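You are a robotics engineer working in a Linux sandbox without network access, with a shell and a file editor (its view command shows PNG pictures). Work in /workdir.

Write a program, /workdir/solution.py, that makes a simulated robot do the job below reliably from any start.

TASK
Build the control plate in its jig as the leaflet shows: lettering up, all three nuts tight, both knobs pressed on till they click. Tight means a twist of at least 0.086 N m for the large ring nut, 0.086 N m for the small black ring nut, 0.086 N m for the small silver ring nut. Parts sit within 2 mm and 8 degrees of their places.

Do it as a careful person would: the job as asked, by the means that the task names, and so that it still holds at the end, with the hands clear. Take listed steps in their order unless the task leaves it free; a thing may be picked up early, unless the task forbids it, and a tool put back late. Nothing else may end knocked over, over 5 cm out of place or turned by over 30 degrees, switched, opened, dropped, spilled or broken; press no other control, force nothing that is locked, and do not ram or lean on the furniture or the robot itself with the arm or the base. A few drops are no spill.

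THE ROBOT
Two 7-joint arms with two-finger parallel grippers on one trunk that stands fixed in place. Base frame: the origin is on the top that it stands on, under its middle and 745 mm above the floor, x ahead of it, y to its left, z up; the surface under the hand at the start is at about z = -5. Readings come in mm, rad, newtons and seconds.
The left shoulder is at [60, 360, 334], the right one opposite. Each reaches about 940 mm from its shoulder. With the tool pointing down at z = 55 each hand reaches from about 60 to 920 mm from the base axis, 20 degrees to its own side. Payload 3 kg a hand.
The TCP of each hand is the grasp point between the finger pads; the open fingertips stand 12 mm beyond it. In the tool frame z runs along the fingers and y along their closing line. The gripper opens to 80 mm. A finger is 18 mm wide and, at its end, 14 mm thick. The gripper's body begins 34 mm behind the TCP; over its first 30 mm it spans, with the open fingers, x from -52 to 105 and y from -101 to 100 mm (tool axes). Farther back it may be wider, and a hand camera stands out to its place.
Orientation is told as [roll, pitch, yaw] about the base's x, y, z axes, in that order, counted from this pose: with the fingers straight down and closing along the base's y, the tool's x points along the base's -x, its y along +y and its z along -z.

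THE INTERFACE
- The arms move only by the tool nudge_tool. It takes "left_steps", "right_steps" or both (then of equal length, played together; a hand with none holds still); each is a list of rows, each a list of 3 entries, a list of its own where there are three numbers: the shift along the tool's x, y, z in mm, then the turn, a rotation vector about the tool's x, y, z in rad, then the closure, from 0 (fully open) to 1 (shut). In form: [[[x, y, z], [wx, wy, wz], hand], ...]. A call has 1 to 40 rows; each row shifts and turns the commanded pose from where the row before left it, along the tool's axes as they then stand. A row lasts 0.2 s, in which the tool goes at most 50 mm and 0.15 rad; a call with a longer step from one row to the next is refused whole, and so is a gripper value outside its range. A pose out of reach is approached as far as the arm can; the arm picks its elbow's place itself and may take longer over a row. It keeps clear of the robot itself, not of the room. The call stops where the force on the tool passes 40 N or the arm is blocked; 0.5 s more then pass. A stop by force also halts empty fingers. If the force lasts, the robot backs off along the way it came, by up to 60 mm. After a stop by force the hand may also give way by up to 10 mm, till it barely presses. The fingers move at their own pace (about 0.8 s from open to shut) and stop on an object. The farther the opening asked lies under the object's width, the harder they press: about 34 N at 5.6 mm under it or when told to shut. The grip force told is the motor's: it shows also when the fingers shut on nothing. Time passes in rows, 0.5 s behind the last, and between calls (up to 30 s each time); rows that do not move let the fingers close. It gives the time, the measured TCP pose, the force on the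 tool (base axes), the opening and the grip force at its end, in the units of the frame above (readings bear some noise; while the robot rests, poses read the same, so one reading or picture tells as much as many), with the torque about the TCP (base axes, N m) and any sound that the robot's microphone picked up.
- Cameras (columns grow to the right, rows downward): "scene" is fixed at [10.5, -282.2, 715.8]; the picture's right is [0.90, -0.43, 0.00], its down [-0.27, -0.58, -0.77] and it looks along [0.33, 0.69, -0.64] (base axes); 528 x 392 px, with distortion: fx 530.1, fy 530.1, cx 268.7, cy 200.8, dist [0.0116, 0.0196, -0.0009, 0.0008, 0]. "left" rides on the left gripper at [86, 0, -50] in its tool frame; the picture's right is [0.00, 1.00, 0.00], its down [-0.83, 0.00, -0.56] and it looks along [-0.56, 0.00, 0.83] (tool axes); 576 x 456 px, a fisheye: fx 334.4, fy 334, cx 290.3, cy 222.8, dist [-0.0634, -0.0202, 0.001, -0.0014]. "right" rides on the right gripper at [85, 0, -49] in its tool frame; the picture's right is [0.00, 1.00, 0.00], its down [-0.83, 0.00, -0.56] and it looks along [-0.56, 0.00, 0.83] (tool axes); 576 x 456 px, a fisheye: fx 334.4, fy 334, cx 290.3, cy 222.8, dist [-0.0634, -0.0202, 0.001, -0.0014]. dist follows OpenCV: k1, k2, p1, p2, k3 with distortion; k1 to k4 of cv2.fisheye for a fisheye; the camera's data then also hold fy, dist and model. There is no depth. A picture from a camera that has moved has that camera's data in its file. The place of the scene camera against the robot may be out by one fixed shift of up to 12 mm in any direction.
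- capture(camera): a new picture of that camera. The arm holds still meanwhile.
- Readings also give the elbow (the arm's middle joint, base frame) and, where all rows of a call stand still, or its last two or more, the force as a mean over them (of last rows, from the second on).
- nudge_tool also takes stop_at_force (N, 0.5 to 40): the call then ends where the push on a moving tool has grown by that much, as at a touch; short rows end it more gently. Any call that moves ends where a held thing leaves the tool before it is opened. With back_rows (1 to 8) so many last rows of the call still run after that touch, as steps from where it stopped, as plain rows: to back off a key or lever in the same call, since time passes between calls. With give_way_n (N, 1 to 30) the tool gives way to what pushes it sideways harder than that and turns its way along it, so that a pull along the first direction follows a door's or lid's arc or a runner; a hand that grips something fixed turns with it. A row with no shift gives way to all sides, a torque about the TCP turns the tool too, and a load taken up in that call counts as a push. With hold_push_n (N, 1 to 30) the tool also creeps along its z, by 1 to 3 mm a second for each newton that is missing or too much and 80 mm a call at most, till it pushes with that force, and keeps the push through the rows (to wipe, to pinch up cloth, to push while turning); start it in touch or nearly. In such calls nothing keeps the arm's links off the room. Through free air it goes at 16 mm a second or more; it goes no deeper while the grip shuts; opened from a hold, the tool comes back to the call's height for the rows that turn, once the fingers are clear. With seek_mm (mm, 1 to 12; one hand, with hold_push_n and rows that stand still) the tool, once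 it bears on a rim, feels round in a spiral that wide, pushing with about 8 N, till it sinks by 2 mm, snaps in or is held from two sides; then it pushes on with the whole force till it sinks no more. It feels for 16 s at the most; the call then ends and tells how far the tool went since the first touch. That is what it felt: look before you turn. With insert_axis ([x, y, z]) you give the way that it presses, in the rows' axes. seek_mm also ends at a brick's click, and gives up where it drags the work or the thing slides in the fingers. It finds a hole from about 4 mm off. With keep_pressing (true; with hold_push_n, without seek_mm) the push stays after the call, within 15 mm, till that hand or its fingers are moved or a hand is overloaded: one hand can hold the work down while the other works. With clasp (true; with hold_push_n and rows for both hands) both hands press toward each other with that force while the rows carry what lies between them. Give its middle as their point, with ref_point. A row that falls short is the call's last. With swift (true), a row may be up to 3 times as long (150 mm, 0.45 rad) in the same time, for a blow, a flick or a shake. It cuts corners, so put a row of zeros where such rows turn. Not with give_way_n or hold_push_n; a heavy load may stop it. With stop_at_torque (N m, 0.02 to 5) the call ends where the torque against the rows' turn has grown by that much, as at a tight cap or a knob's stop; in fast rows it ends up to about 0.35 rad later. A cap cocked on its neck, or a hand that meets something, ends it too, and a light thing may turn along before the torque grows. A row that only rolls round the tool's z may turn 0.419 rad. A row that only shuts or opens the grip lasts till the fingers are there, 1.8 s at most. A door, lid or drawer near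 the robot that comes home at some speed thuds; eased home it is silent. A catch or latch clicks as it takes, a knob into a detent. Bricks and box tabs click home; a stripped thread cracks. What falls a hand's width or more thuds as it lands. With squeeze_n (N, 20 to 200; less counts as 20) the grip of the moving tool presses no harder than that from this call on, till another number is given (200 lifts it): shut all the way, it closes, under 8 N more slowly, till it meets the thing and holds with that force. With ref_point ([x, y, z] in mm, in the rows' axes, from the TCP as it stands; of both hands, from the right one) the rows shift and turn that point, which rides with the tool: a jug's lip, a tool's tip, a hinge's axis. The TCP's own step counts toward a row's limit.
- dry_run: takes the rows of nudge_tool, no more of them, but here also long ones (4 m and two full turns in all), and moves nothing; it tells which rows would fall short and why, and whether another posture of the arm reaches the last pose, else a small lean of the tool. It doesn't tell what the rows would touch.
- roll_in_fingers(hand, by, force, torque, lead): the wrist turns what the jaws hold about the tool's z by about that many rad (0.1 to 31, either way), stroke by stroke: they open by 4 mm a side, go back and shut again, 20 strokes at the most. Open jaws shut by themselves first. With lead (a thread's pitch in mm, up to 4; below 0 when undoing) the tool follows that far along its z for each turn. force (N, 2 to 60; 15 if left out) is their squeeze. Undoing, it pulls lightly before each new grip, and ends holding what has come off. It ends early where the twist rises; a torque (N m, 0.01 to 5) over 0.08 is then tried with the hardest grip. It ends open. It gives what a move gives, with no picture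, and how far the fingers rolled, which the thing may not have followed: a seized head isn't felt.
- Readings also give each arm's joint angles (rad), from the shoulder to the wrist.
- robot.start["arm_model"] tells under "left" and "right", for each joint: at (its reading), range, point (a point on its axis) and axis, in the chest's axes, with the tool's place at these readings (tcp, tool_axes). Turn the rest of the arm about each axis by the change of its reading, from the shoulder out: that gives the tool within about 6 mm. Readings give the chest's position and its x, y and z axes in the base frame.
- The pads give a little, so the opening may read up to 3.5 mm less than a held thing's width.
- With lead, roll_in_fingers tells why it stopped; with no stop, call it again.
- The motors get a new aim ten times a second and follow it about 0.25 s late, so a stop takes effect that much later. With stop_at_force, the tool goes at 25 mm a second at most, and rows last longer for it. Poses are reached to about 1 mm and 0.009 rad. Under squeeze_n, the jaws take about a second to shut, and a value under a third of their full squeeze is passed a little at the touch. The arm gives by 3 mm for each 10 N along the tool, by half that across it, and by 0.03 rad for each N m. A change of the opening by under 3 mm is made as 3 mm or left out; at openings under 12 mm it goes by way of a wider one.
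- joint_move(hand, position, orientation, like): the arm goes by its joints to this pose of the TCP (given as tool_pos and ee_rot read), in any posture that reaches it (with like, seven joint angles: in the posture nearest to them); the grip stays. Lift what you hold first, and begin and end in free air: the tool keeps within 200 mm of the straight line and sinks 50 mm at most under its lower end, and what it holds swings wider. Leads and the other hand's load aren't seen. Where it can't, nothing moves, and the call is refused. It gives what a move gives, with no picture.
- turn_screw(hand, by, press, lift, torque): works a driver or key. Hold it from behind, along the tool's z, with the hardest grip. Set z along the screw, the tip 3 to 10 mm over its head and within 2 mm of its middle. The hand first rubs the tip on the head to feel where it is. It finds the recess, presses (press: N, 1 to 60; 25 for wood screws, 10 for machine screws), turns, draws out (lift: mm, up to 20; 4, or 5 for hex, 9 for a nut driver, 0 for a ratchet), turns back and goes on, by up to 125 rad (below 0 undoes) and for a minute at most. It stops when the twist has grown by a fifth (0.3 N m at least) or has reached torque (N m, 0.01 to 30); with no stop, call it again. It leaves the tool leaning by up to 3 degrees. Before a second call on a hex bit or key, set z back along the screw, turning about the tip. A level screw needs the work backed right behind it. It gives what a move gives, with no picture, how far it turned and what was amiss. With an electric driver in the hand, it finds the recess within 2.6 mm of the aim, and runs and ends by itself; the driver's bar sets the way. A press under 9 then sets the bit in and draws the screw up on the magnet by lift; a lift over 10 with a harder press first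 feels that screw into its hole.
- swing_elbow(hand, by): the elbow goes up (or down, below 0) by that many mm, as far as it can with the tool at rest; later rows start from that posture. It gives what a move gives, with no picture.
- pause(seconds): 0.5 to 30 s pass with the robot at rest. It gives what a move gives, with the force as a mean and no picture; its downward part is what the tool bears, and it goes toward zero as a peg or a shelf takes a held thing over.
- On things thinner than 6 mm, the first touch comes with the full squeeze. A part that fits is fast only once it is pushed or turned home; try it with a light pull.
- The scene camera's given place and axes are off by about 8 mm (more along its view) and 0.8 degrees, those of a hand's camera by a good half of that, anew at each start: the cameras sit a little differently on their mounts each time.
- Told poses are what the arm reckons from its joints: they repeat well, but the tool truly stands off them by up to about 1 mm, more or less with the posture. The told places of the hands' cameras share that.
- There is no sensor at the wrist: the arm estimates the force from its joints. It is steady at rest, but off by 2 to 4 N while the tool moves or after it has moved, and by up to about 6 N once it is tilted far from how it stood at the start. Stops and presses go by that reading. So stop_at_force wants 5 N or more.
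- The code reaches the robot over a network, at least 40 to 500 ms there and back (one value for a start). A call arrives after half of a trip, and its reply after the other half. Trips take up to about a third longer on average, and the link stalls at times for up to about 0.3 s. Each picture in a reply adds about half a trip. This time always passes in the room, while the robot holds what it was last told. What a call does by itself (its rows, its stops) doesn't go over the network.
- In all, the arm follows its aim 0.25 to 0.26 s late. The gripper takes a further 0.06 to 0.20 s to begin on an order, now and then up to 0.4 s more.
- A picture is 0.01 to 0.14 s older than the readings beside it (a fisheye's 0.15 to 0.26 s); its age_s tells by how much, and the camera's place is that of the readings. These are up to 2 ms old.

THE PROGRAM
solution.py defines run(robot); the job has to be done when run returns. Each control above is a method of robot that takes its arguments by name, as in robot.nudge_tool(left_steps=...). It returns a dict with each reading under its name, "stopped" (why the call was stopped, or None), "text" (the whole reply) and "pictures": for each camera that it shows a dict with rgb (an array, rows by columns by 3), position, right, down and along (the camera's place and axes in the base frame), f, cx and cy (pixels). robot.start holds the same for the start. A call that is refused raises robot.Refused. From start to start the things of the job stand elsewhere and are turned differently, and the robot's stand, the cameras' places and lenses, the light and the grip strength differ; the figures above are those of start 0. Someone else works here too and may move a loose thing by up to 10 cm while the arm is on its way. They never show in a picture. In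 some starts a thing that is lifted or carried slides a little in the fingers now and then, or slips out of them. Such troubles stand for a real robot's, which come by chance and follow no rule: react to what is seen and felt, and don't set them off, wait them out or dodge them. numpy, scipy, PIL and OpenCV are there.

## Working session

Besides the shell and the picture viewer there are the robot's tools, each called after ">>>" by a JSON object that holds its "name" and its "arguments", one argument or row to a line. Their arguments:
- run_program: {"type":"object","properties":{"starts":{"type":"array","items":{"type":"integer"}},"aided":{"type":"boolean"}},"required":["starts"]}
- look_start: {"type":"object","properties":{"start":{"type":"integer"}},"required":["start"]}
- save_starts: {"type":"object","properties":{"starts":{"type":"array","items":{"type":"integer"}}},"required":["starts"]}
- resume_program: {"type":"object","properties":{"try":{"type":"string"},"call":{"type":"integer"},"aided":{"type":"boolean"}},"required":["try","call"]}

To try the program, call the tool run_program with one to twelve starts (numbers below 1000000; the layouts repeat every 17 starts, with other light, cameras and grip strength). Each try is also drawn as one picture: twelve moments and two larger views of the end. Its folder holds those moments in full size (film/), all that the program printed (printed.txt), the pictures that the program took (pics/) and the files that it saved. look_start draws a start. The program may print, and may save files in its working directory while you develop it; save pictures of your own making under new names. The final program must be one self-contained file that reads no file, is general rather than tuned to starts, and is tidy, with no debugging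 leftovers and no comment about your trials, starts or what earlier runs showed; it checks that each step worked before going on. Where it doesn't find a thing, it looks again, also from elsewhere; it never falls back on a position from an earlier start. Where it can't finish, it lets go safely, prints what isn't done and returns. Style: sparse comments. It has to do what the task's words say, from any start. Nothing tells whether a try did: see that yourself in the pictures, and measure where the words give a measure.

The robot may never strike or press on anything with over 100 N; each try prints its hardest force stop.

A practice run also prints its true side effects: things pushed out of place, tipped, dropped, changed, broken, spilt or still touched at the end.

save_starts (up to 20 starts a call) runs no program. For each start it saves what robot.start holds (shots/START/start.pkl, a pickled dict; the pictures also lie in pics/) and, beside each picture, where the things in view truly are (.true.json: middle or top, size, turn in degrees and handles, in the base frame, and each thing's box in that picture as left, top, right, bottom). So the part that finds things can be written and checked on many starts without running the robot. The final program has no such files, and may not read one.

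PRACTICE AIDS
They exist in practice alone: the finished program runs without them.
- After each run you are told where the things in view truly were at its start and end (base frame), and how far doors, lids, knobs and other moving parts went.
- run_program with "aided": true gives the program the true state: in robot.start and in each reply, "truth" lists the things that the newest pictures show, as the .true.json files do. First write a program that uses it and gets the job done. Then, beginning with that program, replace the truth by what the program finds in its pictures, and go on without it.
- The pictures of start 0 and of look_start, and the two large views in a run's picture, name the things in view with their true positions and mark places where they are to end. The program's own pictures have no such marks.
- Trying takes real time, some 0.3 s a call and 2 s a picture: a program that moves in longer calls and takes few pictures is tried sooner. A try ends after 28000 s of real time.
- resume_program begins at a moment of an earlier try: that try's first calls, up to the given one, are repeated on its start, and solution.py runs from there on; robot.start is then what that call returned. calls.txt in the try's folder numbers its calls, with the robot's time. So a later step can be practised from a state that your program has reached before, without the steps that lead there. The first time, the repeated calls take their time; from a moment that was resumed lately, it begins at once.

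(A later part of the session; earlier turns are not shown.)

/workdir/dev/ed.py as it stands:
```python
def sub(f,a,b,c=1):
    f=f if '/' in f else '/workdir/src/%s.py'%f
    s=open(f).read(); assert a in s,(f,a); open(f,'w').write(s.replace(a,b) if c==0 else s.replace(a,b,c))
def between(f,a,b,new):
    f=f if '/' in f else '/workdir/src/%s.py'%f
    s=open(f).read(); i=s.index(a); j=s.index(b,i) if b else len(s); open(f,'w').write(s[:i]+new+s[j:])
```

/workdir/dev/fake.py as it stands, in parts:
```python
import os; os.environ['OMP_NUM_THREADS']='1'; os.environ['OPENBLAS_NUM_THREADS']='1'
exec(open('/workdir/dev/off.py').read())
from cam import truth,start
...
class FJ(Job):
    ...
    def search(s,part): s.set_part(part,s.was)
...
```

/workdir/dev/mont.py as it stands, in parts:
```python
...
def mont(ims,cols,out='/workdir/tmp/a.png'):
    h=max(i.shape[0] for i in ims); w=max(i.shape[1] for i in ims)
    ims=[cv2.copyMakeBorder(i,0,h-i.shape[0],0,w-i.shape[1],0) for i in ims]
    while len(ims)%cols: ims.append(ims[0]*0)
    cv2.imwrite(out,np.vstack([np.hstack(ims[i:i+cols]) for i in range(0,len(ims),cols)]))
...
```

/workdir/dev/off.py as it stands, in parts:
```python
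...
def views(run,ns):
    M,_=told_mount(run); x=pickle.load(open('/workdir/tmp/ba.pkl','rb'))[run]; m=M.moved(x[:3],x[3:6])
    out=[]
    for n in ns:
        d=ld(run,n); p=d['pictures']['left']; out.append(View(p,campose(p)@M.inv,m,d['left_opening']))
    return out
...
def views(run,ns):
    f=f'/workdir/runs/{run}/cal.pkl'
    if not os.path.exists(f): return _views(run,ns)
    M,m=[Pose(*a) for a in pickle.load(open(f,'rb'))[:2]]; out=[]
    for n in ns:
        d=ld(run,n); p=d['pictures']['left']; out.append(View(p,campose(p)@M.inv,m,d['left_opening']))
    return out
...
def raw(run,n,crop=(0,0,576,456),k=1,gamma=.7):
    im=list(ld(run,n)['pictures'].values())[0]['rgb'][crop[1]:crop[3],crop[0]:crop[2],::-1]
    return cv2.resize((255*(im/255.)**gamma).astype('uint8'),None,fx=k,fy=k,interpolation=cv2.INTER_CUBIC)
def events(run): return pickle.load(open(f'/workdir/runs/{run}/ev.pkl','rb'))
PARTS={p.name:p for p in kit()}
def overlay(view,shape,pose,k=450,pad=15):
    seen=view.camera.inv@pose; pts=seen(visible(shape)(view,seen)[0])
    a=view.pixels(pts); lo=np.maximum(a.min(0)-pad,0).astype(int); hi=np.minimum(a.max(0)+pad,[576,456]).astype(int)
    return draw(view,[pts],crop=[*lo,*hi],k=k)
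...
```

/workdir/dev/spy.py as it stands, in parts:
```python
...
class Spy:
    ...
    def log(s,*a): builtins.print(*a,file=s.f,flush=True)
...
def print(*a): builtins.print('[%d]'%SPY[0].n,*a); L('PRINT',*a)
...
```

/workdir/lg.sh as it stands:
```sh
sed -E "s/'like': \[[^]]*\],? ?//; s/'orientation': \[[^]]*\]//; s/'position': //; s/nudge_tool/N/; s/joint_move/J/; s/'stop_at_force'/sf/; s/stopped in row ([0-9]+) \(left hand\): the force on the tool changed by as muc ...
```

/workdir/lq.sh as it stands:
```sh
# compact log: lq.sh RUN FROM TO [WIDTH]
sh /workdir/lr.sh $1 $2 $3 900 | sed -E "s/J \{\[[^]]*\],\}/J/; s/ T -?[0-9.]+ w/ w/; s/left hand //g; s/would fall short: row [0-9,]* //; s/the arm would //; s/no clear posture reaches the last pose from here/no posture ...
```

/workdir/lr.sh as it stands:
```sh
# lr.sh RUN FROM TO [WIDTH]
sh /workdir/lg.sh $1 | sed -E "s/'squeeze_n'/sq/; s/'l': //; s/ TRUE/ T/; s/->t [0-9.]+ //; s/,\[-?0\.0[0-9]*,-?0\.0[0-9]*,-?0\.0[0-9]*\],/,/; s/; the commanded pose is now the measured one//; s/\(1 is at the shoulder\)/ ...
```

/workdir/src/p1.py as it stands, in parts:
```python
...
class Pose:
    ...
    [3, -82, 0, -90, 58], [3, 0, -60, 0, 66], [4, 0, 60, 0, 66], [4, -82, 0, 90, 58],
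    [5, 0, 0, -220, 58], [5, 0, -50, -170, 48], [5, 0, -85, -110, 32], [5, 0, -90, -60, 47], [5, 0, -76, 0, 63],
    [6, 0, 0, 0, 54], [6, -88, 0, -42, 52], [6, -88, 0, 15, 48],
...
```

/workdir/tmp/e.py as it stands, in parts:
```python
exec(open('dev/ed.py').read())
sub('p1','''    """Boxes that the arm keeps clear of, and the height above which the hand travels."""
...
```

```bash
cd /workdir && sh lq.sh 030_start22 28 93 230 | grep -v "^[0-9]* J" | sed -E "s/ q \[.*\]//"
```

```text
28 N {sf: 12,(3,[1.6,-0.0,11.0],0.25)} p [337.3,553.0,92.0] [-0.002,-0.155,-2.094] F [1.7,-0.6,-0.6] w 59.5 0.1
   ## seen green pot c29 0.74 [343.1 565.2   5. ] yaw 172.9 tilt 90.0
   ## PLAN toggle switch cost 8.3 w 11.3 dare 0 [ 2.  2. 40.] (166 616 50 y-38 l50) (239 430 60 y-38 l50) True [-52.   0.  10.] tilt 0
31 N {sf: 12,(3,[-1.7,-0.0,-10.9],0.25)} p [337.3,553.2,102.9] [-0.002,-0.154,-2.094] F [0.9,-1.1,-2.0] w 59.5 0.0
32 N {sq: 200,(2,[0,0,0],[0,0,0],0.7)} p [337.3,553.1,102.7] [-0.002,-0.154,-2.094] F [0.8,-1.2,-2.1] w 24.5 0.1
37 N {sf: 12,(11,[-32.8,-0.1,27.6],0.7)} p [181.9,603.6,67.1] [-0.003,0.869,-0.668] F [2.0,-1.3,-3.1] w 24.5 0.0
   ## seen toggle switch c38 0.68 [163.6 618.5   9.6] yaw -81.0 tilt 0.0
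40 N {sf: 12,(1,[-0.1,1.5,-0.3],0.7)} p [183.1,604.0,67.0] [-0.004,0.878,-0.63] F [2.1,-1.1,-4.6] w 24.5 0.2
42 N {sf: 7,(23,[0.1,0.1,26.9],0.7)} p [166.1,616.5,48.8] [-0.004,0.878,-0.63] F [2.2,-2.4,-1.6] w 24.5 0.1
43 N {sq: 25,(2,[0,0,0],[0,0,0],1.0)} p [165.6,617.0,49.3] [-0.002,0.878,-0.628] F [2.2,-2.1,-2.5] w 10.8 20.3
45 N {sf: 12,(4,[10.8,-0.0,-9.0],1.0)} p [165.9,616.8,63.5] [-0.002,0.876,-0.632] F [1.3,-1.7,-2.9] w 10.8 19.9
47 N {sf: 12,(4,[10.2,-0.0,-8.5],1.0)} p [164.9,616.6,76.1] [-0.002,0.876,-0.628] F [1.0,-1.9,-4.2] w 10.8 19.7
49 N {sf: 12,(15,[37.1,-24.1,-38.9],1.0)} p [156.0,593.6,130.6] [-0.001,0.874,-0.63] F [1.8,-2.7,-4.4] w 10.8 20.6
52 N {sf: 12,(14,[-41.9,0.1,35.2],1.0)} p [238.2,431.2,75.0] [-0.004,0.878,-0.669] F [3.5,-1.8,-2.5] w 10.8 20.1
   ## in hand toggle switch [-0.1,0.0,-0.2,-0.0,-0.0,0.0] [(0.51),(0.47),(0.46),(0.5)]
   ## jig [0.0,0.8,0.9,-0.0,0.0,0.1] 0.96
55 N {sf: 12,(1,[-1.1,0.3,0.2],1.0)} p [238.1,431.1,74.0] [-0.004,0.878,-0.669] F [3.7,-1.6,-2.1] w 10.8 20.4
57 N {sf: 6,(15,[-13.2,0.1,10.7],1.0)} p [238.7,430.9,68.3] [-0.004,0.878,-0.669] F [2.7,-2.1,-2.0] w 10.8 20.8 TOUCH 8
59 N {sf: 12,(2,[6.1,-0.0,-5.0],1.0)} p [238.6,430.9,76.4] [0.009,0.878,-0.649] F [2.4,-1.5,-2.8] w 10.8 20.5
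   ## in hand toggle switch [-0.0,0.0,-0.1,-0.1,-0.0,0.0] [(0.43),(0.53),(0.41),(0.49)]
   ## jig [-0.1,0.3,0.5,-0.0,-0.0,0.2] 0.96
62 N {sf: 12,(1,[-1.6,-0.3,1.8],1.0)} p [237.7,431.2,73.3] [-0.005,0.878,-0.66] F [1.7,-3.0,-3.2] w 10.8 20.3
64 N {sf: 6,(14,[-13.0,0.1,10.5],1.0)} p [238.0,431.5,68.5] [-0.003,0.878,-0.66] F [0.6,-2.7,-2.6] w 10.8 20.2 TOUCH 6
65 N {'hold_push_n': 8,'seek_mm': 2,'insert_axis': [-0.769,0.002,0.639],(3,[0,0,0],[0,0,0],1.0)} p [234.8,432.3,65.6] [0.0,0.885,-0.684] F [2.1,3.2,8.3] w 10.8 21.3 the left tool went sinc
67 N {sf: 12,(3,[5.7,1.1,-9.3],1.0)} p [238.4,429.8,74.3] [0.0,0.867,-0.663] F [2.1,-1.5,-3.1] w 10.8 20.9
   ## in hand toggle switch [2.1,0.4,-9.1,5.6,10.8,-3.8] [(0.67),(0.68),(0.61),(0.36)]
   ## jig [0.3,0.3,0.5,-0.0,0.0,-0.1] 0.96
70 N {sf: 12,(3,[1.5,0.3,-8.2],[0.094,0.193,-0.064],1.0)} p [243.5,427.3,79.7] [-0.007,1.061,-0.553] F [1.9,-3.6,-2.3] w 10.8 20.6
72 N {sf: 6,(14,[-14.2,-0.0,8.0],1.0)} p [242.8,427.4,67.2] [-0.009,1.063,-0.555] F [2.4,-4.1,-2.4] w 10.8 20.7 TOUCH 14
   ## put toggle switch [0.1,-0.3,-0.2,0.0,-0.3,0.1]
73 N {sq: 200,(2,[0,0,0],[0,0,0],0.7)} p [242.8,427.4,67.1] [-0.009,1.063,-0.555] F [2.0,-3.9,-3.1] w 24.8 0.0
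75 N {sf: 12,(7,[0.0,-0.0,-26.9],0.7)} p [263.2,415.2,80.1] [-0.009,1.063,-0.555] F [0.4,-0.4,-3.5] w 24.8 0.1
   ## jig [0.6,0.9,0.6,0.0,0.0,-0.1] 0.92
   ## over_seat toggle switch score 0.34 proud 5.1
   ## NOTSEEN toggle switch c76 0.0 [236.9 432.1  25.2] yaw -82.5 tilt 0.3
   ## PRINT Trying again: the toggle switch did not stay where it was put.
78 N {sf: 12,(11,[35.8,-0.2,-19.9],0.7)} p [262.6,415.2,120.5] [-0.009,1.063,-0.555] F [1.8,-0.8,-3.1] w 24.8 0.2
79 N {sq: 200,(2,[0,0,0],[0,0,0],0.0)} p [262.8,415.0,121.5] [0.004,1.063,-0.545] F [2.7,-0.8,-4.1] w 80.1 0.1
82 N {sq: 200,(2,[0,0,0],[0,0,0],0.25)} p [272.5,453.4,198.6] [0.002,0.347,0.522] F [0.8,-0.8,-0.2] w 59.8 0.2
   ## jig [0.2,0.9,-0.1,0.0,0.0,-0.2] 0.98
   ## over_seat toggle switch score 0.57 proud -7.5
   ## NOTSEEN toggle switch c85 0.0 [237.  432.7  11.9] yaw -83.6 tilt 0.4
   ## seen toggle switch c85 0.83 [224.6 428.   28.2] yaw 88.8 tilt 0.1
   ## PLAN toggle switch cost 2.2 w 16.5 dare 0 [-0. -1. 28.] (226 428 56 y179 l-10) (229 581 37 y-173 l-10) False [-200.   10.    0.] tilt 0
86 N {sq: 200,(2,[0,0,0],[0,0,0],0.63)} p [268.7,453.1,126.4] [0.003,0.351,0.524] F [2.7,-2.0,-1.9] w 30.1 0.0
91 N {sf: 12,(1,[0.8,0.0,2.8],0.63)} p [233.4,427.7,100.0] [0.002,-0.178,3.119] F [0.7,-1.5,-2.4] w 30.1 0.1
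   ## NOTSEEN toggle switch c92 0.32 [227.3 431.   28. ] yaw 179.8 tilt 0.1
   ## PRINT Trying again: the toggle switch is not where it was.
93 N {sq: 200,(2,[0,0,0],[0,0,0],0.0)} p [233.3,427.8,99.8] [0.0,-0.176,3.119] F [1.0,-1.1,-2.6] w 80.1 0.1
```

```bash
cd /workdir && python3 - <<'E'
exec(open('dev/ed.py').read())
sub('p1','[5, 0, -85, -110, 32], [5, 0, -90, -60, 47], ','[5, 0, -75, -85, 60], ')
E
cat > dev/vh.py <<'E'
exec(open('/workdir/dev/off.py').read())
run=sys.argv[1]; lo,hi=int(sys.argv[2]),int(sys.argv[3]); ims=[]
for e in events(run):
    if not lo<=e[1]<=hi: continue
    v=views(run,[e[1]])[0]; P=v.tool@Pose(*e[4]).inv if e[0]=='hand' else Pose(*e[3])
    try: im=overlay(v,PARTS[e[2]].shape,P,400,45)
    except Exception: im=raw(run,e[1],k=.7)
    cv2.putText(im,'%s %d %s'%(e[0],e[1],'' if e[0]=='hand' else '%.2f %d'%(e[4],e[5])),(3,14),0,.5,(0,255,255)); ims.append(im)
mont(ims,'/workdir/tmp/m.png',int(sys.argv[4]) if len(sys.argv)>4 else 4)
E
cat dev/mont.py; python3 dev/vh.py 030_start22 38 92; grep -a "in hand" runs/030_start22/log.txt | grep -ao "TRUE.*"
```

```text
import sys,pickle,numpy as np,cv2
def load(f):
    if f.endswith('.png'): return cv2.imread(f)
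    d=pickle.load(open(f,'rb')); return list(d['pictures'].values())[0]['rgb'][:,:,::-1].copy()
def mont(ims,cols,out='/workdir/tmp/a.png'):
    h=max(i.shape[0] for i in ims); w=max(i.shape[1] for i in ims)
    ims=[cv2.copyMakeBorder(i,0,h-i.shape[0],0,w-i.shape[1],0) for i in ims]
    while len(ims)%cols: ims.append(ims[0]*0)
    cv2.imwrite(out,np.vstack([np.hstack(ims[i:i+cols]) for i in range(0,len(ims),cols)]))
if __name__=='__main__':
    d=sys.argv[1]; cols=int(sys.argv[2])
    mont([load(f'{d}/{n}'+('' if '.' in n else '.pkl')) for n in sys.argv[3:]],cols)
TRUE [236.0, 433.0, 62.0] y-72.0 t0 [35.0, 88.0]
TRUE [236.0, 433.0, 63.0] y-72.0 t1 [37.0, 89.0]
TRUE [237.0, 431.0, 62.0] y-70.0 t19 [34.0, 91.0]
TRUE [239.0, 381.0, 57.0] y-83.0 t0 [34.0, 79.0]Traceback (most recent call last):
  File "/workdir/dev/vh.py", line 9, in <module>
    mont(ims,'/workdir/tmp/m.png',int(sys.argv[4]) if len(sys.argv)>4 else 4)
    ~~~~^^^^^^^^^^^^^^^^^^^^^^^^^^^^^^^^^^^^^^^^^^^^^^^^^^^^^^^^^^^^^^^^^^^^^
  File "/workdir/dev/mont.py", line 8, in mont
    while len(ims)%cols: ims.append(ims[0]*0)
          ~~~~~~~~^~~~~
TypeError: unsupported operand type(s) for %: 'int' and 'str'
```

View /workdir/tmp/m.png

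```text
The path /workdir/tmp/m.png does not exist. Please provide a valid path.
```

```bash
cd /workdir && sed -i "s#mont(ims,'/workdir/tmp/m.png',#mont(ims,#" dev/vh.py && python3 dev/vh.py 030_start22 38 92; grep -n "def switch_shape" -A12 src/p4.py
```

```text
32:def switch_shape():
33-    return Shape([box(-8.35, 8.35, -6.5, 6.5, 0, 5, "brown"), box(-7, 7, -6.2, 6.2, 5, 15, "brown"),
34-                  *[box(x - .6, x + .6, -5.1, 5.1, 5, 23.4, "mirror") for x in (-7.55, 7.55)],
35-                  box(-8, 8, -6.5, 6.5, 23.3, 24.7, "silver"), rod(5.65, 24.7, 33.2, "silver"),
36-                  rod(1.5, 33.2, 39.8, "mirror"), rod(2.45, 39.8, 48.2, "cream", taper=1.66),
37-                  rod(4.07, 48.2, 51.1, "cream", taper=0.85), rod(3.46, 51.1, 52.8, "cream", taper=0.4)])
38-
39-
40-def plate_shape():
41-    return Shape([Solid(rounded(78, 17.88, 9.2, 2), 0, 2, "brass"),
42-                  *[rod(r, 2, 2.01, "hole", x=x) for r, x in ((6.2, -PITCH), (4.33, 0), (4.33, PITCH))]], 2.0)
43-
44-
```

View /workdir/tmp/a.png

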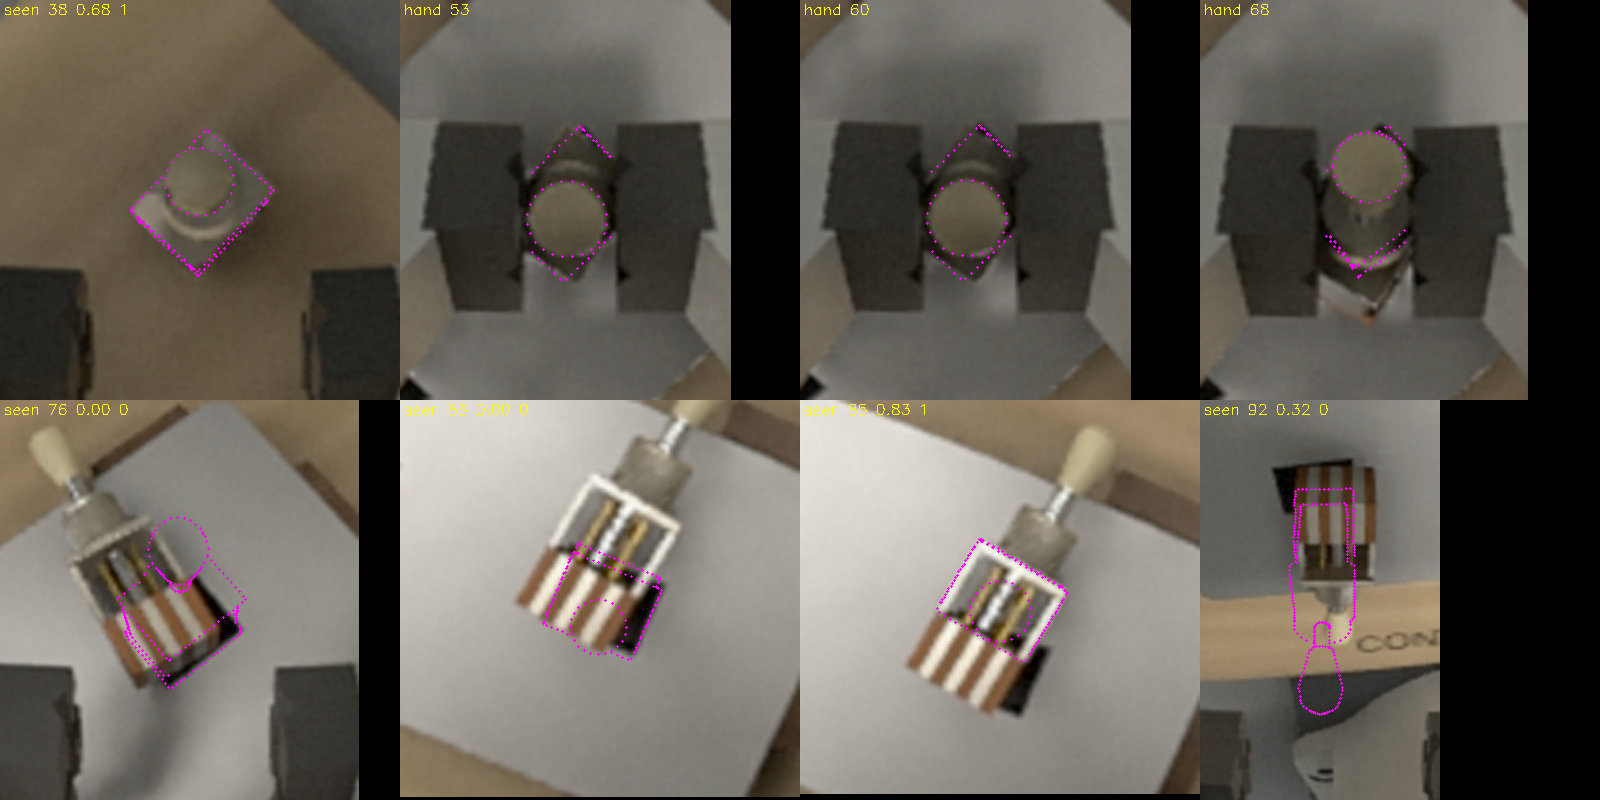

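```bash
cd /workdir && cat > dev/tw.py <<'E'
import re,glob,numpy as np
from scipy.spatial.transform import Rotation as Ro
R=[]
for f in sorted(glob.glob('runs/0*/log.txt')):
    w=None; st=0
    for l in open(f,errors='ignore'):
        m=re.search(r'PLAN (.*?) cost \S+ w (\S+)',l)
        if m: name,w,st=m[1],float(m[2]),1
        m=re.search(r" p \[[^]]*\] (\[[^]]*\])",l)
        if m: e=eval(m[1]); yaw=np.degrees(e[2]); lean=np.degrees(e[1]); op=re.search(r' w (\S+)',l)[1]
        m=re.search(r'TRUE .* y(\S+) t(\S+)',l)
        if st==1 and m and '## seen' in l: t0=float(m[1]); tilt=float(m[2]); est=float(re.search(r'yaw (\S+)',l)[1])
        if st==1 and "'squeeze_n': 25" in l: rel=yaw-t0; st=2; o=op
        if st==2 and m and 'in hand' in l:
            st=0
            if w in(6,7.8,11.3) and tilt<5: R.append((w,round((rel+180)%360-180),round(rel%90),'twist',round((float(m[1])-yaw+rel+180)%360-180),'esterr',round((est-t0+90)%180-90),'lean',round(lean),'w',o,'tilt',m[2],f[5:16],re.search(r'in hand .*?(\[.*?\])',l)[1]))
for r in sorted(R,key=lambda r:(r[0],r[2])): print(*r)
E
python3 dev/tw.py
```

```text
6.0 -30 60 twist 0 esterr 0 lean 60 w 5.0 tilt 0 027_start25 [-0.0, -0.1, 0.0, 0.1, -0.0, -0.1]
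6.0 -30 60 twist 0 esterr 0 lean 63 w 5.0 tilt 0 030_start25 [-0.1, -0.0, -0.1, -0.0, -0.0, 0.0]
7.8 14 14 twist 0 esterr -1 lean 0 w 6.6 tilt 1 027_start21 [-0.3, 0.0, 0.3, -0.0, -0.0, 0.9]
7.8 -76 14 twist 0 esterr -1 lean 0 w 6.7 tilt 0 030_start25 [0.0, -0.1, 0.2, -0.0, -0.0, 0.2]
7.8 29 29 twist -1 esterr -1 lean -10 w 6.6 tilt 0 026_start23 [-0.3, -0.0, 0.1, 0.0, -0.0, 0.4]
7.8 -47 43 twist 0 esterr -2 lean 55 w 6.7 tilt 0 030_start24 [4.4, -0.3, 6.6, -0.0, 1.6, 0.0]
7.8 -136 44 twist 0 esterr -1 lean 50 w 6.4 tilt 1 030_start24 [3.4, -0.3, -8.0, -1.5, 9.6, 1.1]
7.8 45 45 twist 0 esterr 0 lean 40 w 6.5 tilt 0 027_start18 [-0.2, -0.2, -0.2, 0.1, -0.0, -0.1]
7.8 135 45 twist 1 esterr 0 lean 0 w 6.7 tilt 0 027_start25 [-0.4, 0.3, 0.3, -0.0, -0.0, 0.2]
7.8 45 45 twist 0 esterr 0 lean 40 w 6.5 tilt 0 030_start18 [-0.4, 0.2, -0.5, 0.0, 0.0, -0.0]
7.8 -44 46 twist -1 esterr 1 lean 0 w 6.7 tilt 0 030_start15 [0.5, 0.0, 0.6, -0.0, -0.0, -0.1]
7.8 136 46 twist 1 esterr 1 lean 0 w 6.7 tilt 0 030_start24 [0.3, 0.2, 0.5, -0.1, -0.0, 0.3]
7.8 -43 47 twist 0 esterr 2 lean -10 w 6.9 tilt 0 030_start15 [-0.1, 0.1, 0.4, -0.0, -0.0, 0.0]
7.8 165 75 twist -1 esterr 0 lean -10 w 6.8 tilt 0 027_start17 [-0.2, 0.1, 0.4, -0.1, -0.0, -0.3]
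7.8 -14 76 twist 0 esterr 1 lean -20 w 6.8 tilt 0 026_start26 [0.2, -0.1, 0.2, -0.0, -0.0, -0.3]
7.8 -14 76 twist 0 esterr 1 lean -20 w 6.8 tilt 0 027_start26 [0.4, 0.0, 0.3, -0.1, -0.0, -0.2]
7.8 -14 76 twist 0 esterr 46 lean 50 w 6.7 tilt 0 030_start15 [0.6, -0.8, -0.8, -7.4, 2.8, 6.1]
11.3 44 44 twist 0 esterr -1 lean 55 w 10.4 tilt 0 023_start5/ [0.1, 0.0, 0.2, 0.2, -0.0, -0.1]
11.3 45 45 twist 8 esterr -1 lean 50 w 10.6 tilt 0 030_start14 [0.1, -0.2, 0.2, 0.0, -0.0, -0.0]
11.3 46 46 twist 0 esterr 1 lean 54 w 10.1 tilt 1 027_start22 [1.0, 0.3, -0.7, 2.4, 0.6, -1.7]
11.3 47 47 twist 1 esterr 2 lean 50 w 10.5 tilt 0 030_start18 [-0.1, 0.1, -0.2, 0.1, -0.0, -0.1]
11.3 47 47 twist 13 esterr 2 lean 50 w 10.8 tilt 0 030_start22 [-0.1, 0.0, -0.2, -0.0, -0.0, 0.0]
11.3 166 76 twist -1 esterr 1 lean 0 w 10.7 tilt 0 030_start24 [0.2, -0.0, 0.1, -0.1, -0.0, 0.2]
11.3 167 77 twist -1 esterr 2 lean -10 w 10.8 tilt 1 027_start17 [0.1, -0.1, 0.1, -0.1, -0.0, -1.4]
```

```bash
cd /workdir && sh lg.sh 030_start24 | grep -a "##" | grep -av "## jig" | head -42 | sed 's/np.float64//g' | cut -c1-190; python3 dev/vh.py 030_start24 75 220
```

```text
   ## cal [0.9  0.96 0.87 0.98 0.98] [-1.8 -0.4  1.5] [-0.008  0.003  0.002]
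   ## seen blue pot c25 0.77 [122.2 508.2  -7.9] yaw 74.8 tilt 0.0 TRUE [125.0,508.0,15.0] y76.0 t0 [-7.0,37.0]
   ## seen green pot c34 0.75 [139.1 238.9  -8. ] yaw 72.5 tilt 0.0 TRUE [143.0,238.0,15.0] y73.0 t0 [-7.0,37.0]
   ## PLAN toggle switch cost 7.5 w 11.3 dare 0 [ 0.  0. 38.] (192 628 44 y78 l0) (251 438 54 y78 l0) True [-52.   0.  10.] tilt 0
   ## seen toggle switch c42 0.72 [193.6 629.1   6.3] yaw -86.1 tilt 0.1 TRUE [194.0,629.0,33.0] y-87.0 t0 [7.0,59.0]
   ## in hand toggle switch [0.2,-0.0,0.1,-0.1,-0.0,0.2] [(0.71),(0.71),(0.71),(0.7)] TRUE [251.0,438.0,58.0] y-89.0 t0 [32.0,85.0]
   ## put toggle switch [-0.7,0.1,0.3,0.1,0.1,0.2]
   ## over_seat toggle switch score 0.76 proud 0.4
   ## seen toggle switch c67 0.76 [251.8 437.9  16.3] yaw -87.1 tilt 0.2 TRUE [252.0,438.0,43.0] y-89.0 t0 [17.0,69.0]
   ## BUILT toggle switch TRUE [252.0,438.0,43.0] y-89.0 t0 [17.0,69.0]
   ## PLAN blue pot cost 6.7 w 7.8 dare 0 [ 3. -3. 40.] (125 510 32 y30 l55) (243 622 45 y-72 l55) False [-240.    0.    0.] tilt 0
   ## seen blue pot c77 0.76 [120.8 507.7  -8.1] yaw 73.8 tilt 0.0 TRUE [125.0,508.0,15.0] y76.0 t0 [-7.0,37.0]
   ## in hand blue pot [4.4,-0.3,6.6,-0.0,1.6,0.0] [(0.79),(0.61),(0.59),(0.41)] TRUE [243.0,615.0,39.0] y-25.0 t0 [17.0,62.0]
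   ## put blue pot [0.7,0.5,0.0,-0.2,-0.1,0.0]
   ## seen blue pot c106 0.84 [241.5 626.    6.2] yaw -25.5 tilt 0.2 TRUE [241.0,623.0,29.0] y-26.0 t0 [7.0,51.0]
   ## PLAN blue pot cost 8.3 w 7.8 dare 0 [ 0.  0. 38.] (241 626 44 y109 l0) (254 386 54 y48 l0) True [ 0.  0. 10.] tilt 0
   ## seen blue pot c116 0.8 [242.7 625.9   6.5] yaw -24.9 tilt 0.3 TRUE [241.0,623.0,29.0] y-26.0 t0 [7.0,51.0]
   ## in hand blue pot [0.3,0.2,0.5,-0.1,-0.0,0.3] [(0.71),(0.7),(0.7),(0.7)] TRUE [250.0,385.0,54.0] y-87.0 t0 [32.0,77.0]
   ## put blue pot [0.4,0.2,0.9,-0.1,-0.2,-0.1]
   ## over_seat blue pot score 0.80 proud 0.8
   ## seen blue pot c142 0.8 [254.6 386.5  16.5] yaw -86.5 tilt 0.3 TRUE [251.0,386.0,39.0] y-88.0 t0 [17.0,61.0]
   ## BUILT blue pot TRUE [251.0,386.0,39.0] y-88.0 t0 [17.0,61.0]
   ## PLAN green pot cost 7.2 w 7.8 dare 0 [-2. -2. 40.] (141 236 32 y-63 l50) (264 183 46 y-72 l50) False [200.   0.   0.] tilt 0
   ## seen green pot c150 0.73 [139.5 240.   -8. ] yaw 72.0 tilt 0.0 TRUE [143.0,238.0,15.0] y73.0 t0 [-7.0,37.0]
   ## in hand green pot [3.4,-0.3,-8.0,-1.5,9.6,1.1] [(0.63),(0.6),(0.66),(0.47)] TRUE [266.0,185.0,39.0] y63.0 t1 [16.0,61.0]
   ## put green pot [-0.4,0.3,-2.5,-0.1,-0.1,0.1]
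   ## seen green pot c174 0.73 [261.6 192.    3.8] yaw 63.6 tilt 0.1 TRUE [265.0,189.0,29.0] y62.0 t0 [7.0,51.0]
   ## PLAN green pot cost 4.5 w 17.6 dare 0 [ 0.  0. 28.] (262 192 32 y-26 l-0) (256 334 44 y-177 l-0) True [52.  0. 10.] tilt 0
   ## seen green pot c184 0.79 [262.  190.2   5.7] yaw 62.5 tilt 0.1 TRUE [265.0,189.0,29.0] y62.0 t0 [7.0,51.0]
   ## in hand green pot [-0.3,-0.0,0.8,-0.0,-0.0,0.1] [(0.82),(0.8),(0.77),(0.83)] TRUE [254.0,334.0,55.0] y-87.0 t0 [33.0,78.0]
   ## put green pot [-0.1,0.1,0.3,0.2,0.1,0.0]
   ## over_seat green pot score 0.76 proud 0.8
   ## seen green pot c226 0.76 [256.1 334.1  16.5] yaw -87.3 tilt 0.2 TRUE [253.0,334.0,39.0] y-87.0 t0 [17.0,61.0]
   ## BUILT green pot TRUE [253.0,334.0,39.0] y-87.0 t0 [17.0,61.0]
   ## PLAN plate cost 11.6 w 35.8 dare 0 [-54.   0.   7.] (292 641 20 y93 l0) (251 440 47 y93 l0) True [ 0.  0. 35.] tilt 0
   ## seen plate c240 0.89 [295.4 587.8  13.2] yaw -87.2 tilt 0.1 TRUE [295.0,587.0,15.0] y-87.0 t0 [14.0,16.0]
   ## in hand plate [-0.1,0.1,0.4,0.0,0.2,-0.0] [(0.79),(0.75),(0.69),(0.29)] TRUE [254.0,386.0,78.0] y-87.0 t0 [77.0,79.0]
   ## PRINT Trying again: the jig is not where it was.
   ## seen plate c289 0.78 [293.8 586.8  12.2] yaw -87.5 tilt 0.1 TRUE [295.0,588.0,15.0] y-88.0 t0 [14.0,16.0]
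   ## PLAN plate cost 11.5 w 35.8 dare 0 [-54.   0.   7.] (291 641 19 y93 l-0) (251 440 47 y93 l0) True [ 0.  0. 35.] tilt 0
   ## seen plate c300 0.89 [294.6 587.5  12.4] yaw -87.4 tilt 0.2 TRUE [295.0,588.0,15.0] y-88.0 t0 [14.0,16.0]
   ## in hand plate [0.0,0.0,0.3,-0.0,0.1,0.4] [(0.8),(0.78),(0.78),(0.28)] TRUE [254.0,386.0,78.0] y-87.0 t0 [77.0,80.0]
```

View /workdir/tmp/a.png

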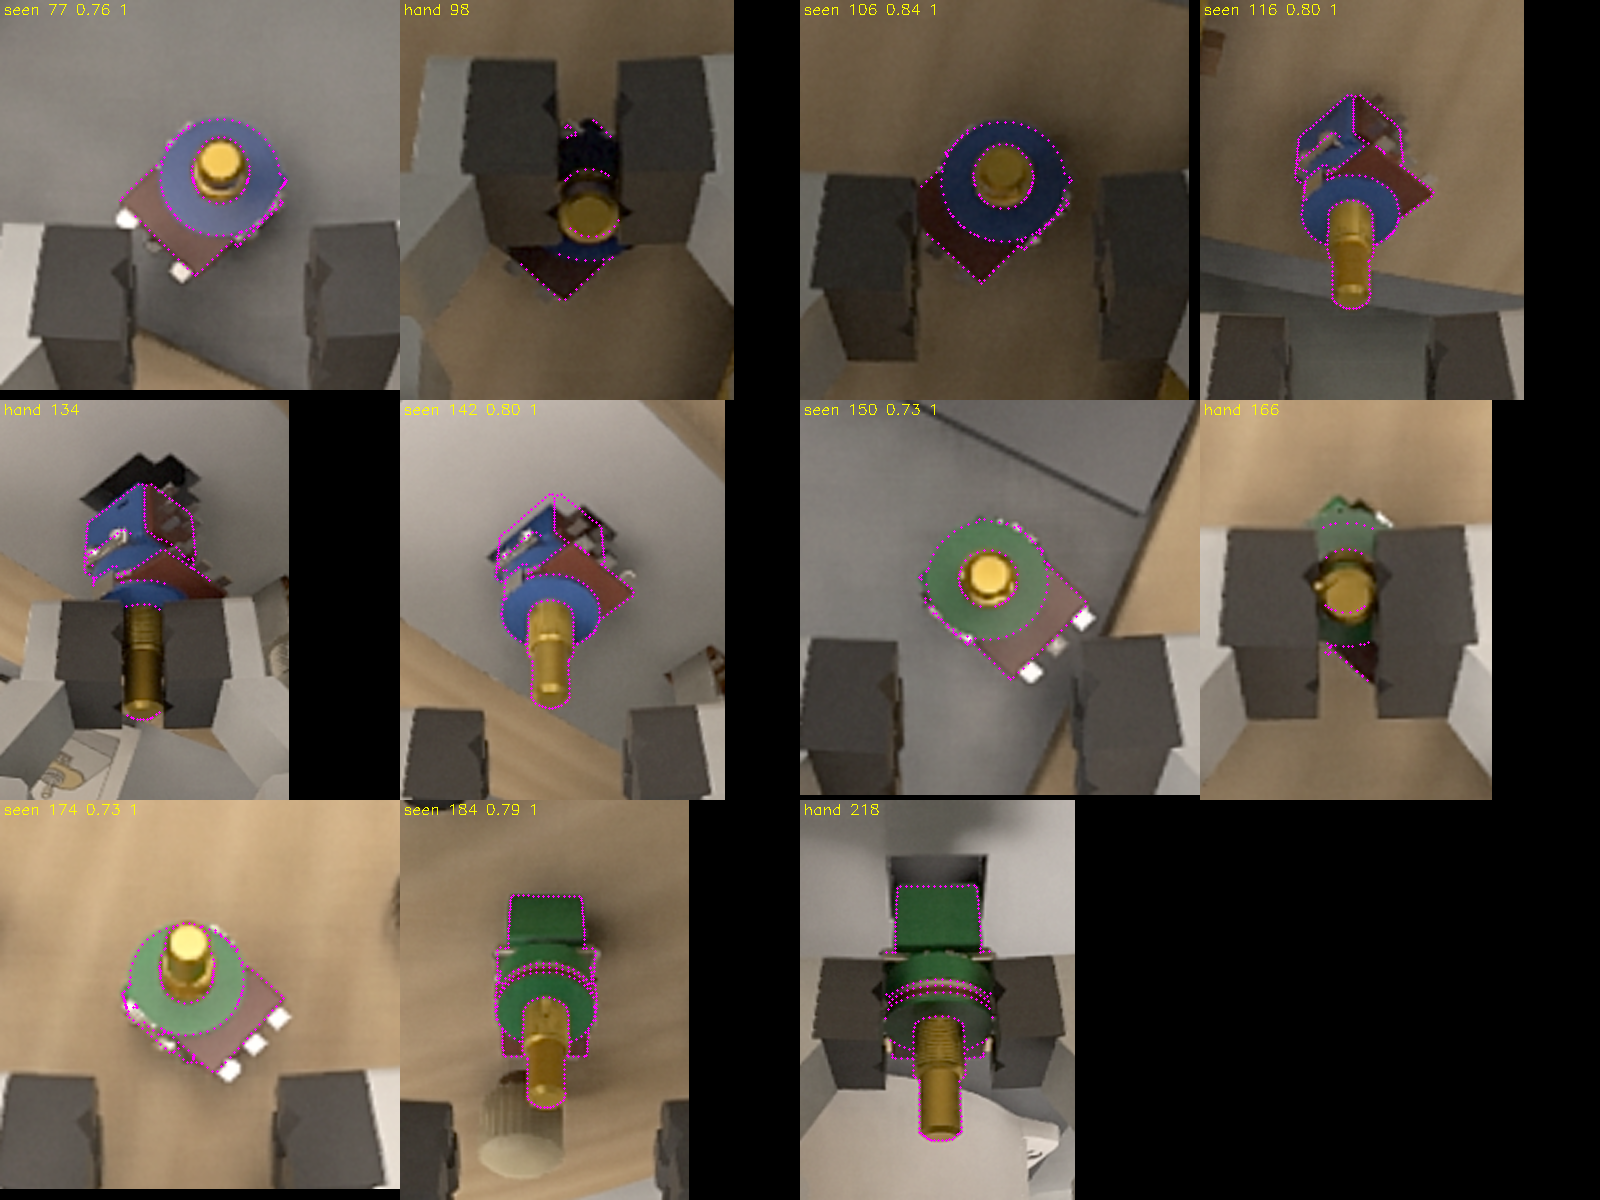

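```bash
cd /workdir && sed -n 60,200p src/p4.py
```

```text
def pad_outline(opening):
    """The edges of the dark finger pads, as the hand camera sees them."""
    edges = [((7.2, 1, 10.96), (7.2, 8.5, 10.96), (0, 0, 1)), ((8.8, 9.27, 9), (8.8, 9.35, -4.5), (0, 1, 0)),
             ((6, 8, -5.7), (-7, 8, -5.7), (0, 1, 0)), ((-8.05, 1.5, -5.7), (-8.05, 7, -5.7), (-1, 0, 0))]
    rows = [(np.add(point, [0, opening / 2, 0]) * side, unit(np.subtract(b, a)) * side, out * side, [0.4] * 3)
            for side in np.array([[1, 1, 1], [1, -1, 1]]) for a, b, out in edges for point in np.linspace(a, b, 8)]
    return [np.array(column, float) for column in zip(*rows)]


JIG, JIG_BLOCK = jig_shape(), Shape([box(-90, 90, -35, 35, 0, JIG_TOP, "silver")], 500)
LEAFLET = Shape([box(-210, 210, 0, 0.01, 0, 120, "paper")], 6.0)


class Eye:
    """The left hand's camera."""

    def __init__(self, robot, arm):
        self.robot, self.arm, self.gain = robot, arm, np.ones(3, np.float32)
        self.mount = self.told_mount = arm.pose.inv @ self.told_camera(robot.capture(camera="left")["pictures"]["left"])

    @staticmethod
    def told_camera(picture):
        return Pose(picture["position"], rot(rotvec(np.array([picture[k] for k in ("right", "down", "along")]).T)))

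    def look(self):
        picture = self.robot.capture(camera="left")["pictures"]["left"]
        view = View(picture, self.told_camera(picture) @ self.told_mount.inv, self.mount, self.arm.opening)
        view.rgb *= self.gain
        return view

    def balance(self, view, jig):
        """Takes the jig's top for white."""
        white = np.median(view.sample(view.project(jig(grid([-78, -26, 26, 78], [-25, 25], [JIG_TOP])))[None])[0], 0)
        view.rgb *= white.mean() / white
        self.gain *= white.mean() / white

    def find_pads(self, views):
        """The camera's shift on its mount, roughly, from where the pads show."""
        span = np.arange(-10, 10.1, 0.5)
        shifts = grid(span, span, span[::3]) @ np.array([[.53, 0, .85], [0, 1, 0], [-.85, 0, .53]])
        score = 0
        for view in views:
            points, tangents, out, _ = pad_outline(view.opening)
            to, light = points - self.told_mount.p, np.log(view.rgb.mean(2) + 8)
            across = unit(np.cross(to, tangents))
            across *= np.sign((across * out).sum(1))[:, None]
            a, b = (view.sample(view.pixels((to + e * across - shifts[:, None]) @ self.told_mount.R), light)
                    for e in (0.6, -0.6))
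            score = score + np.tanh(2 * (a - b)).mean(1)
        self.mount = self.told_mount.moved(shifts[score.argmax()])
        for view in views:
            view.mount = self.mount

    def calibrate(self, views, jigs):
        """Fits the mount to the pads and to the jig, which is level."""
        def links(x):
            mount = self.mount.moved(x[:3], x[3:6])
            return ([(view, lambda v, _: pad_outline(v.opening), mount.inv) for view in views] +
                    [(view, visible(JIG), (view.tool.moved(0, [y[4], y[5], 0]) @ mount).inv @ jig.moved(y[:3], [0, 0, y[3]]))
                     for view, jig, y in zip(views, jigs, x[6:].reshape(-1, 6))])
        spread = np.r_[[5] * 3, [0.02] * 3, [10, 10, 10, 0.1, 0.002, 0.002] * len(jigs)]
        x, scores = solve(links, np.zeros(len(spread)), lambda x: 0.4 * x / spread, (5, 3, 2, 2))
        self.mount = self.mount.moved(x[:3], x[3:6])
        for view in views:
            view.mount = self.mount
        return scores


def visible(shape, others=()):
    """An outline function that leaves out what the fingers and the other (shape, pose) pairs hide."""
    def outline(view, seen):
        edge = shape.outline(seen.inv.p)
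        to = seen(edge[0])
        keep = view.inside(view.pixels(to))
        for other, pose in [(finger_shape(view.opening), view.tool), *others]:
            back = pose.inv @ view.camera
            for side in (-0.8, 0.8):
                rays = unit(to + side * edge[2] @ seen.R.T) @ back.R.T
                keep &= other.cast(back.p, rays)[0] > norm(to, axis=1) + 0.5
        return [column[keep] for column in edge]
    return outline


def fit(view, shape, pose, spread, others=(), reaches=(6, 4, 2.5, 2), axes=np.eye(3), also=()):
    """Refines a pose. spread tells how far it may shift along the axes and turn about its middle.

    Each further view in also may be off by a small shift of its own.
    """
    def placed(x):
        turned = pose.moved(axes @ x[:3], axes @ x[3:6])
        return turned.moved((pose.R - turned.R) @ shape.middle)

    def links(x):
        return [(v, visible(shape, others), v.camera.inv @ placed(x).moved(shift))
                for v, shift in zip((view, *also), (0, *x[6:].reshape(-1, 3)))]

    spread = np.maximum([*spread, *[0.15] * 3 * len(also)], 1e-6)
    x, scores = solve(links, np.zeros(len(spread)), lambda x: x / spread, reaches)
    return placed(x), np.mean(scores)


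def scan(view, shape, poses, shifts, blur):
    """Slides each pose to where its outline lies best on edges. Returns (score, pose) pairs, the best first."""
    slopes, found = view.slopes(blur), []
    for pose in poses:
        edge = shape.outline(pose.inv(view.camera.p), 1 + len(shape.points) // 600)
        points, tangents, across, contrast = (column[::1 + len(column) // 120] for column in edge)
        places = pose(points) + shifts[:, None]
        uv = view.project(places)
        along = unit(view.project(places + 0.1 * tangents @ pose.R.T) - uv).astype(np.float32)
        du, dv = (view.sample(uv, slope) for slope in slopes)
        step = dv * along[..., :1] - du * along[..., 1:]
        sharp = norm(step, axis=2) - norm(du * along[..., :1] + dv * along[..., 1:], axis=2)
        scores = (np.tanh(sharp.clip(0)) * agrees(step, contrast) * view.inside(uv)).mean(1)
        found.append((scores.max(), pose.moved(shifts[scores.argmax()])))
    return sorted(found, key=first, reverse=True)


def shows_colour(view, shape, pose, colour):
    """Whether the faces that should have a colour do."""
    eye = pose.inv(view.camera.p)
    points = grid(*np.linspace(shape.low, shape.high, 9).T)
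    points = points[shape.cast(eye, unit(points - eye))[2] == list(CONTRAST).index(colour)]
    if len(points) < 10:
        return True
    rgb = np.median(view.sample(view.project(pose(points))[None])[0], 0)
    if colour in ("blue", "green"):
        return tint(rgb, colour) > 0
    light = rgb[1] / np.percentile(view.rgb, 65)
    return light < 0.6 if colour == "black" else light > 0.45
```

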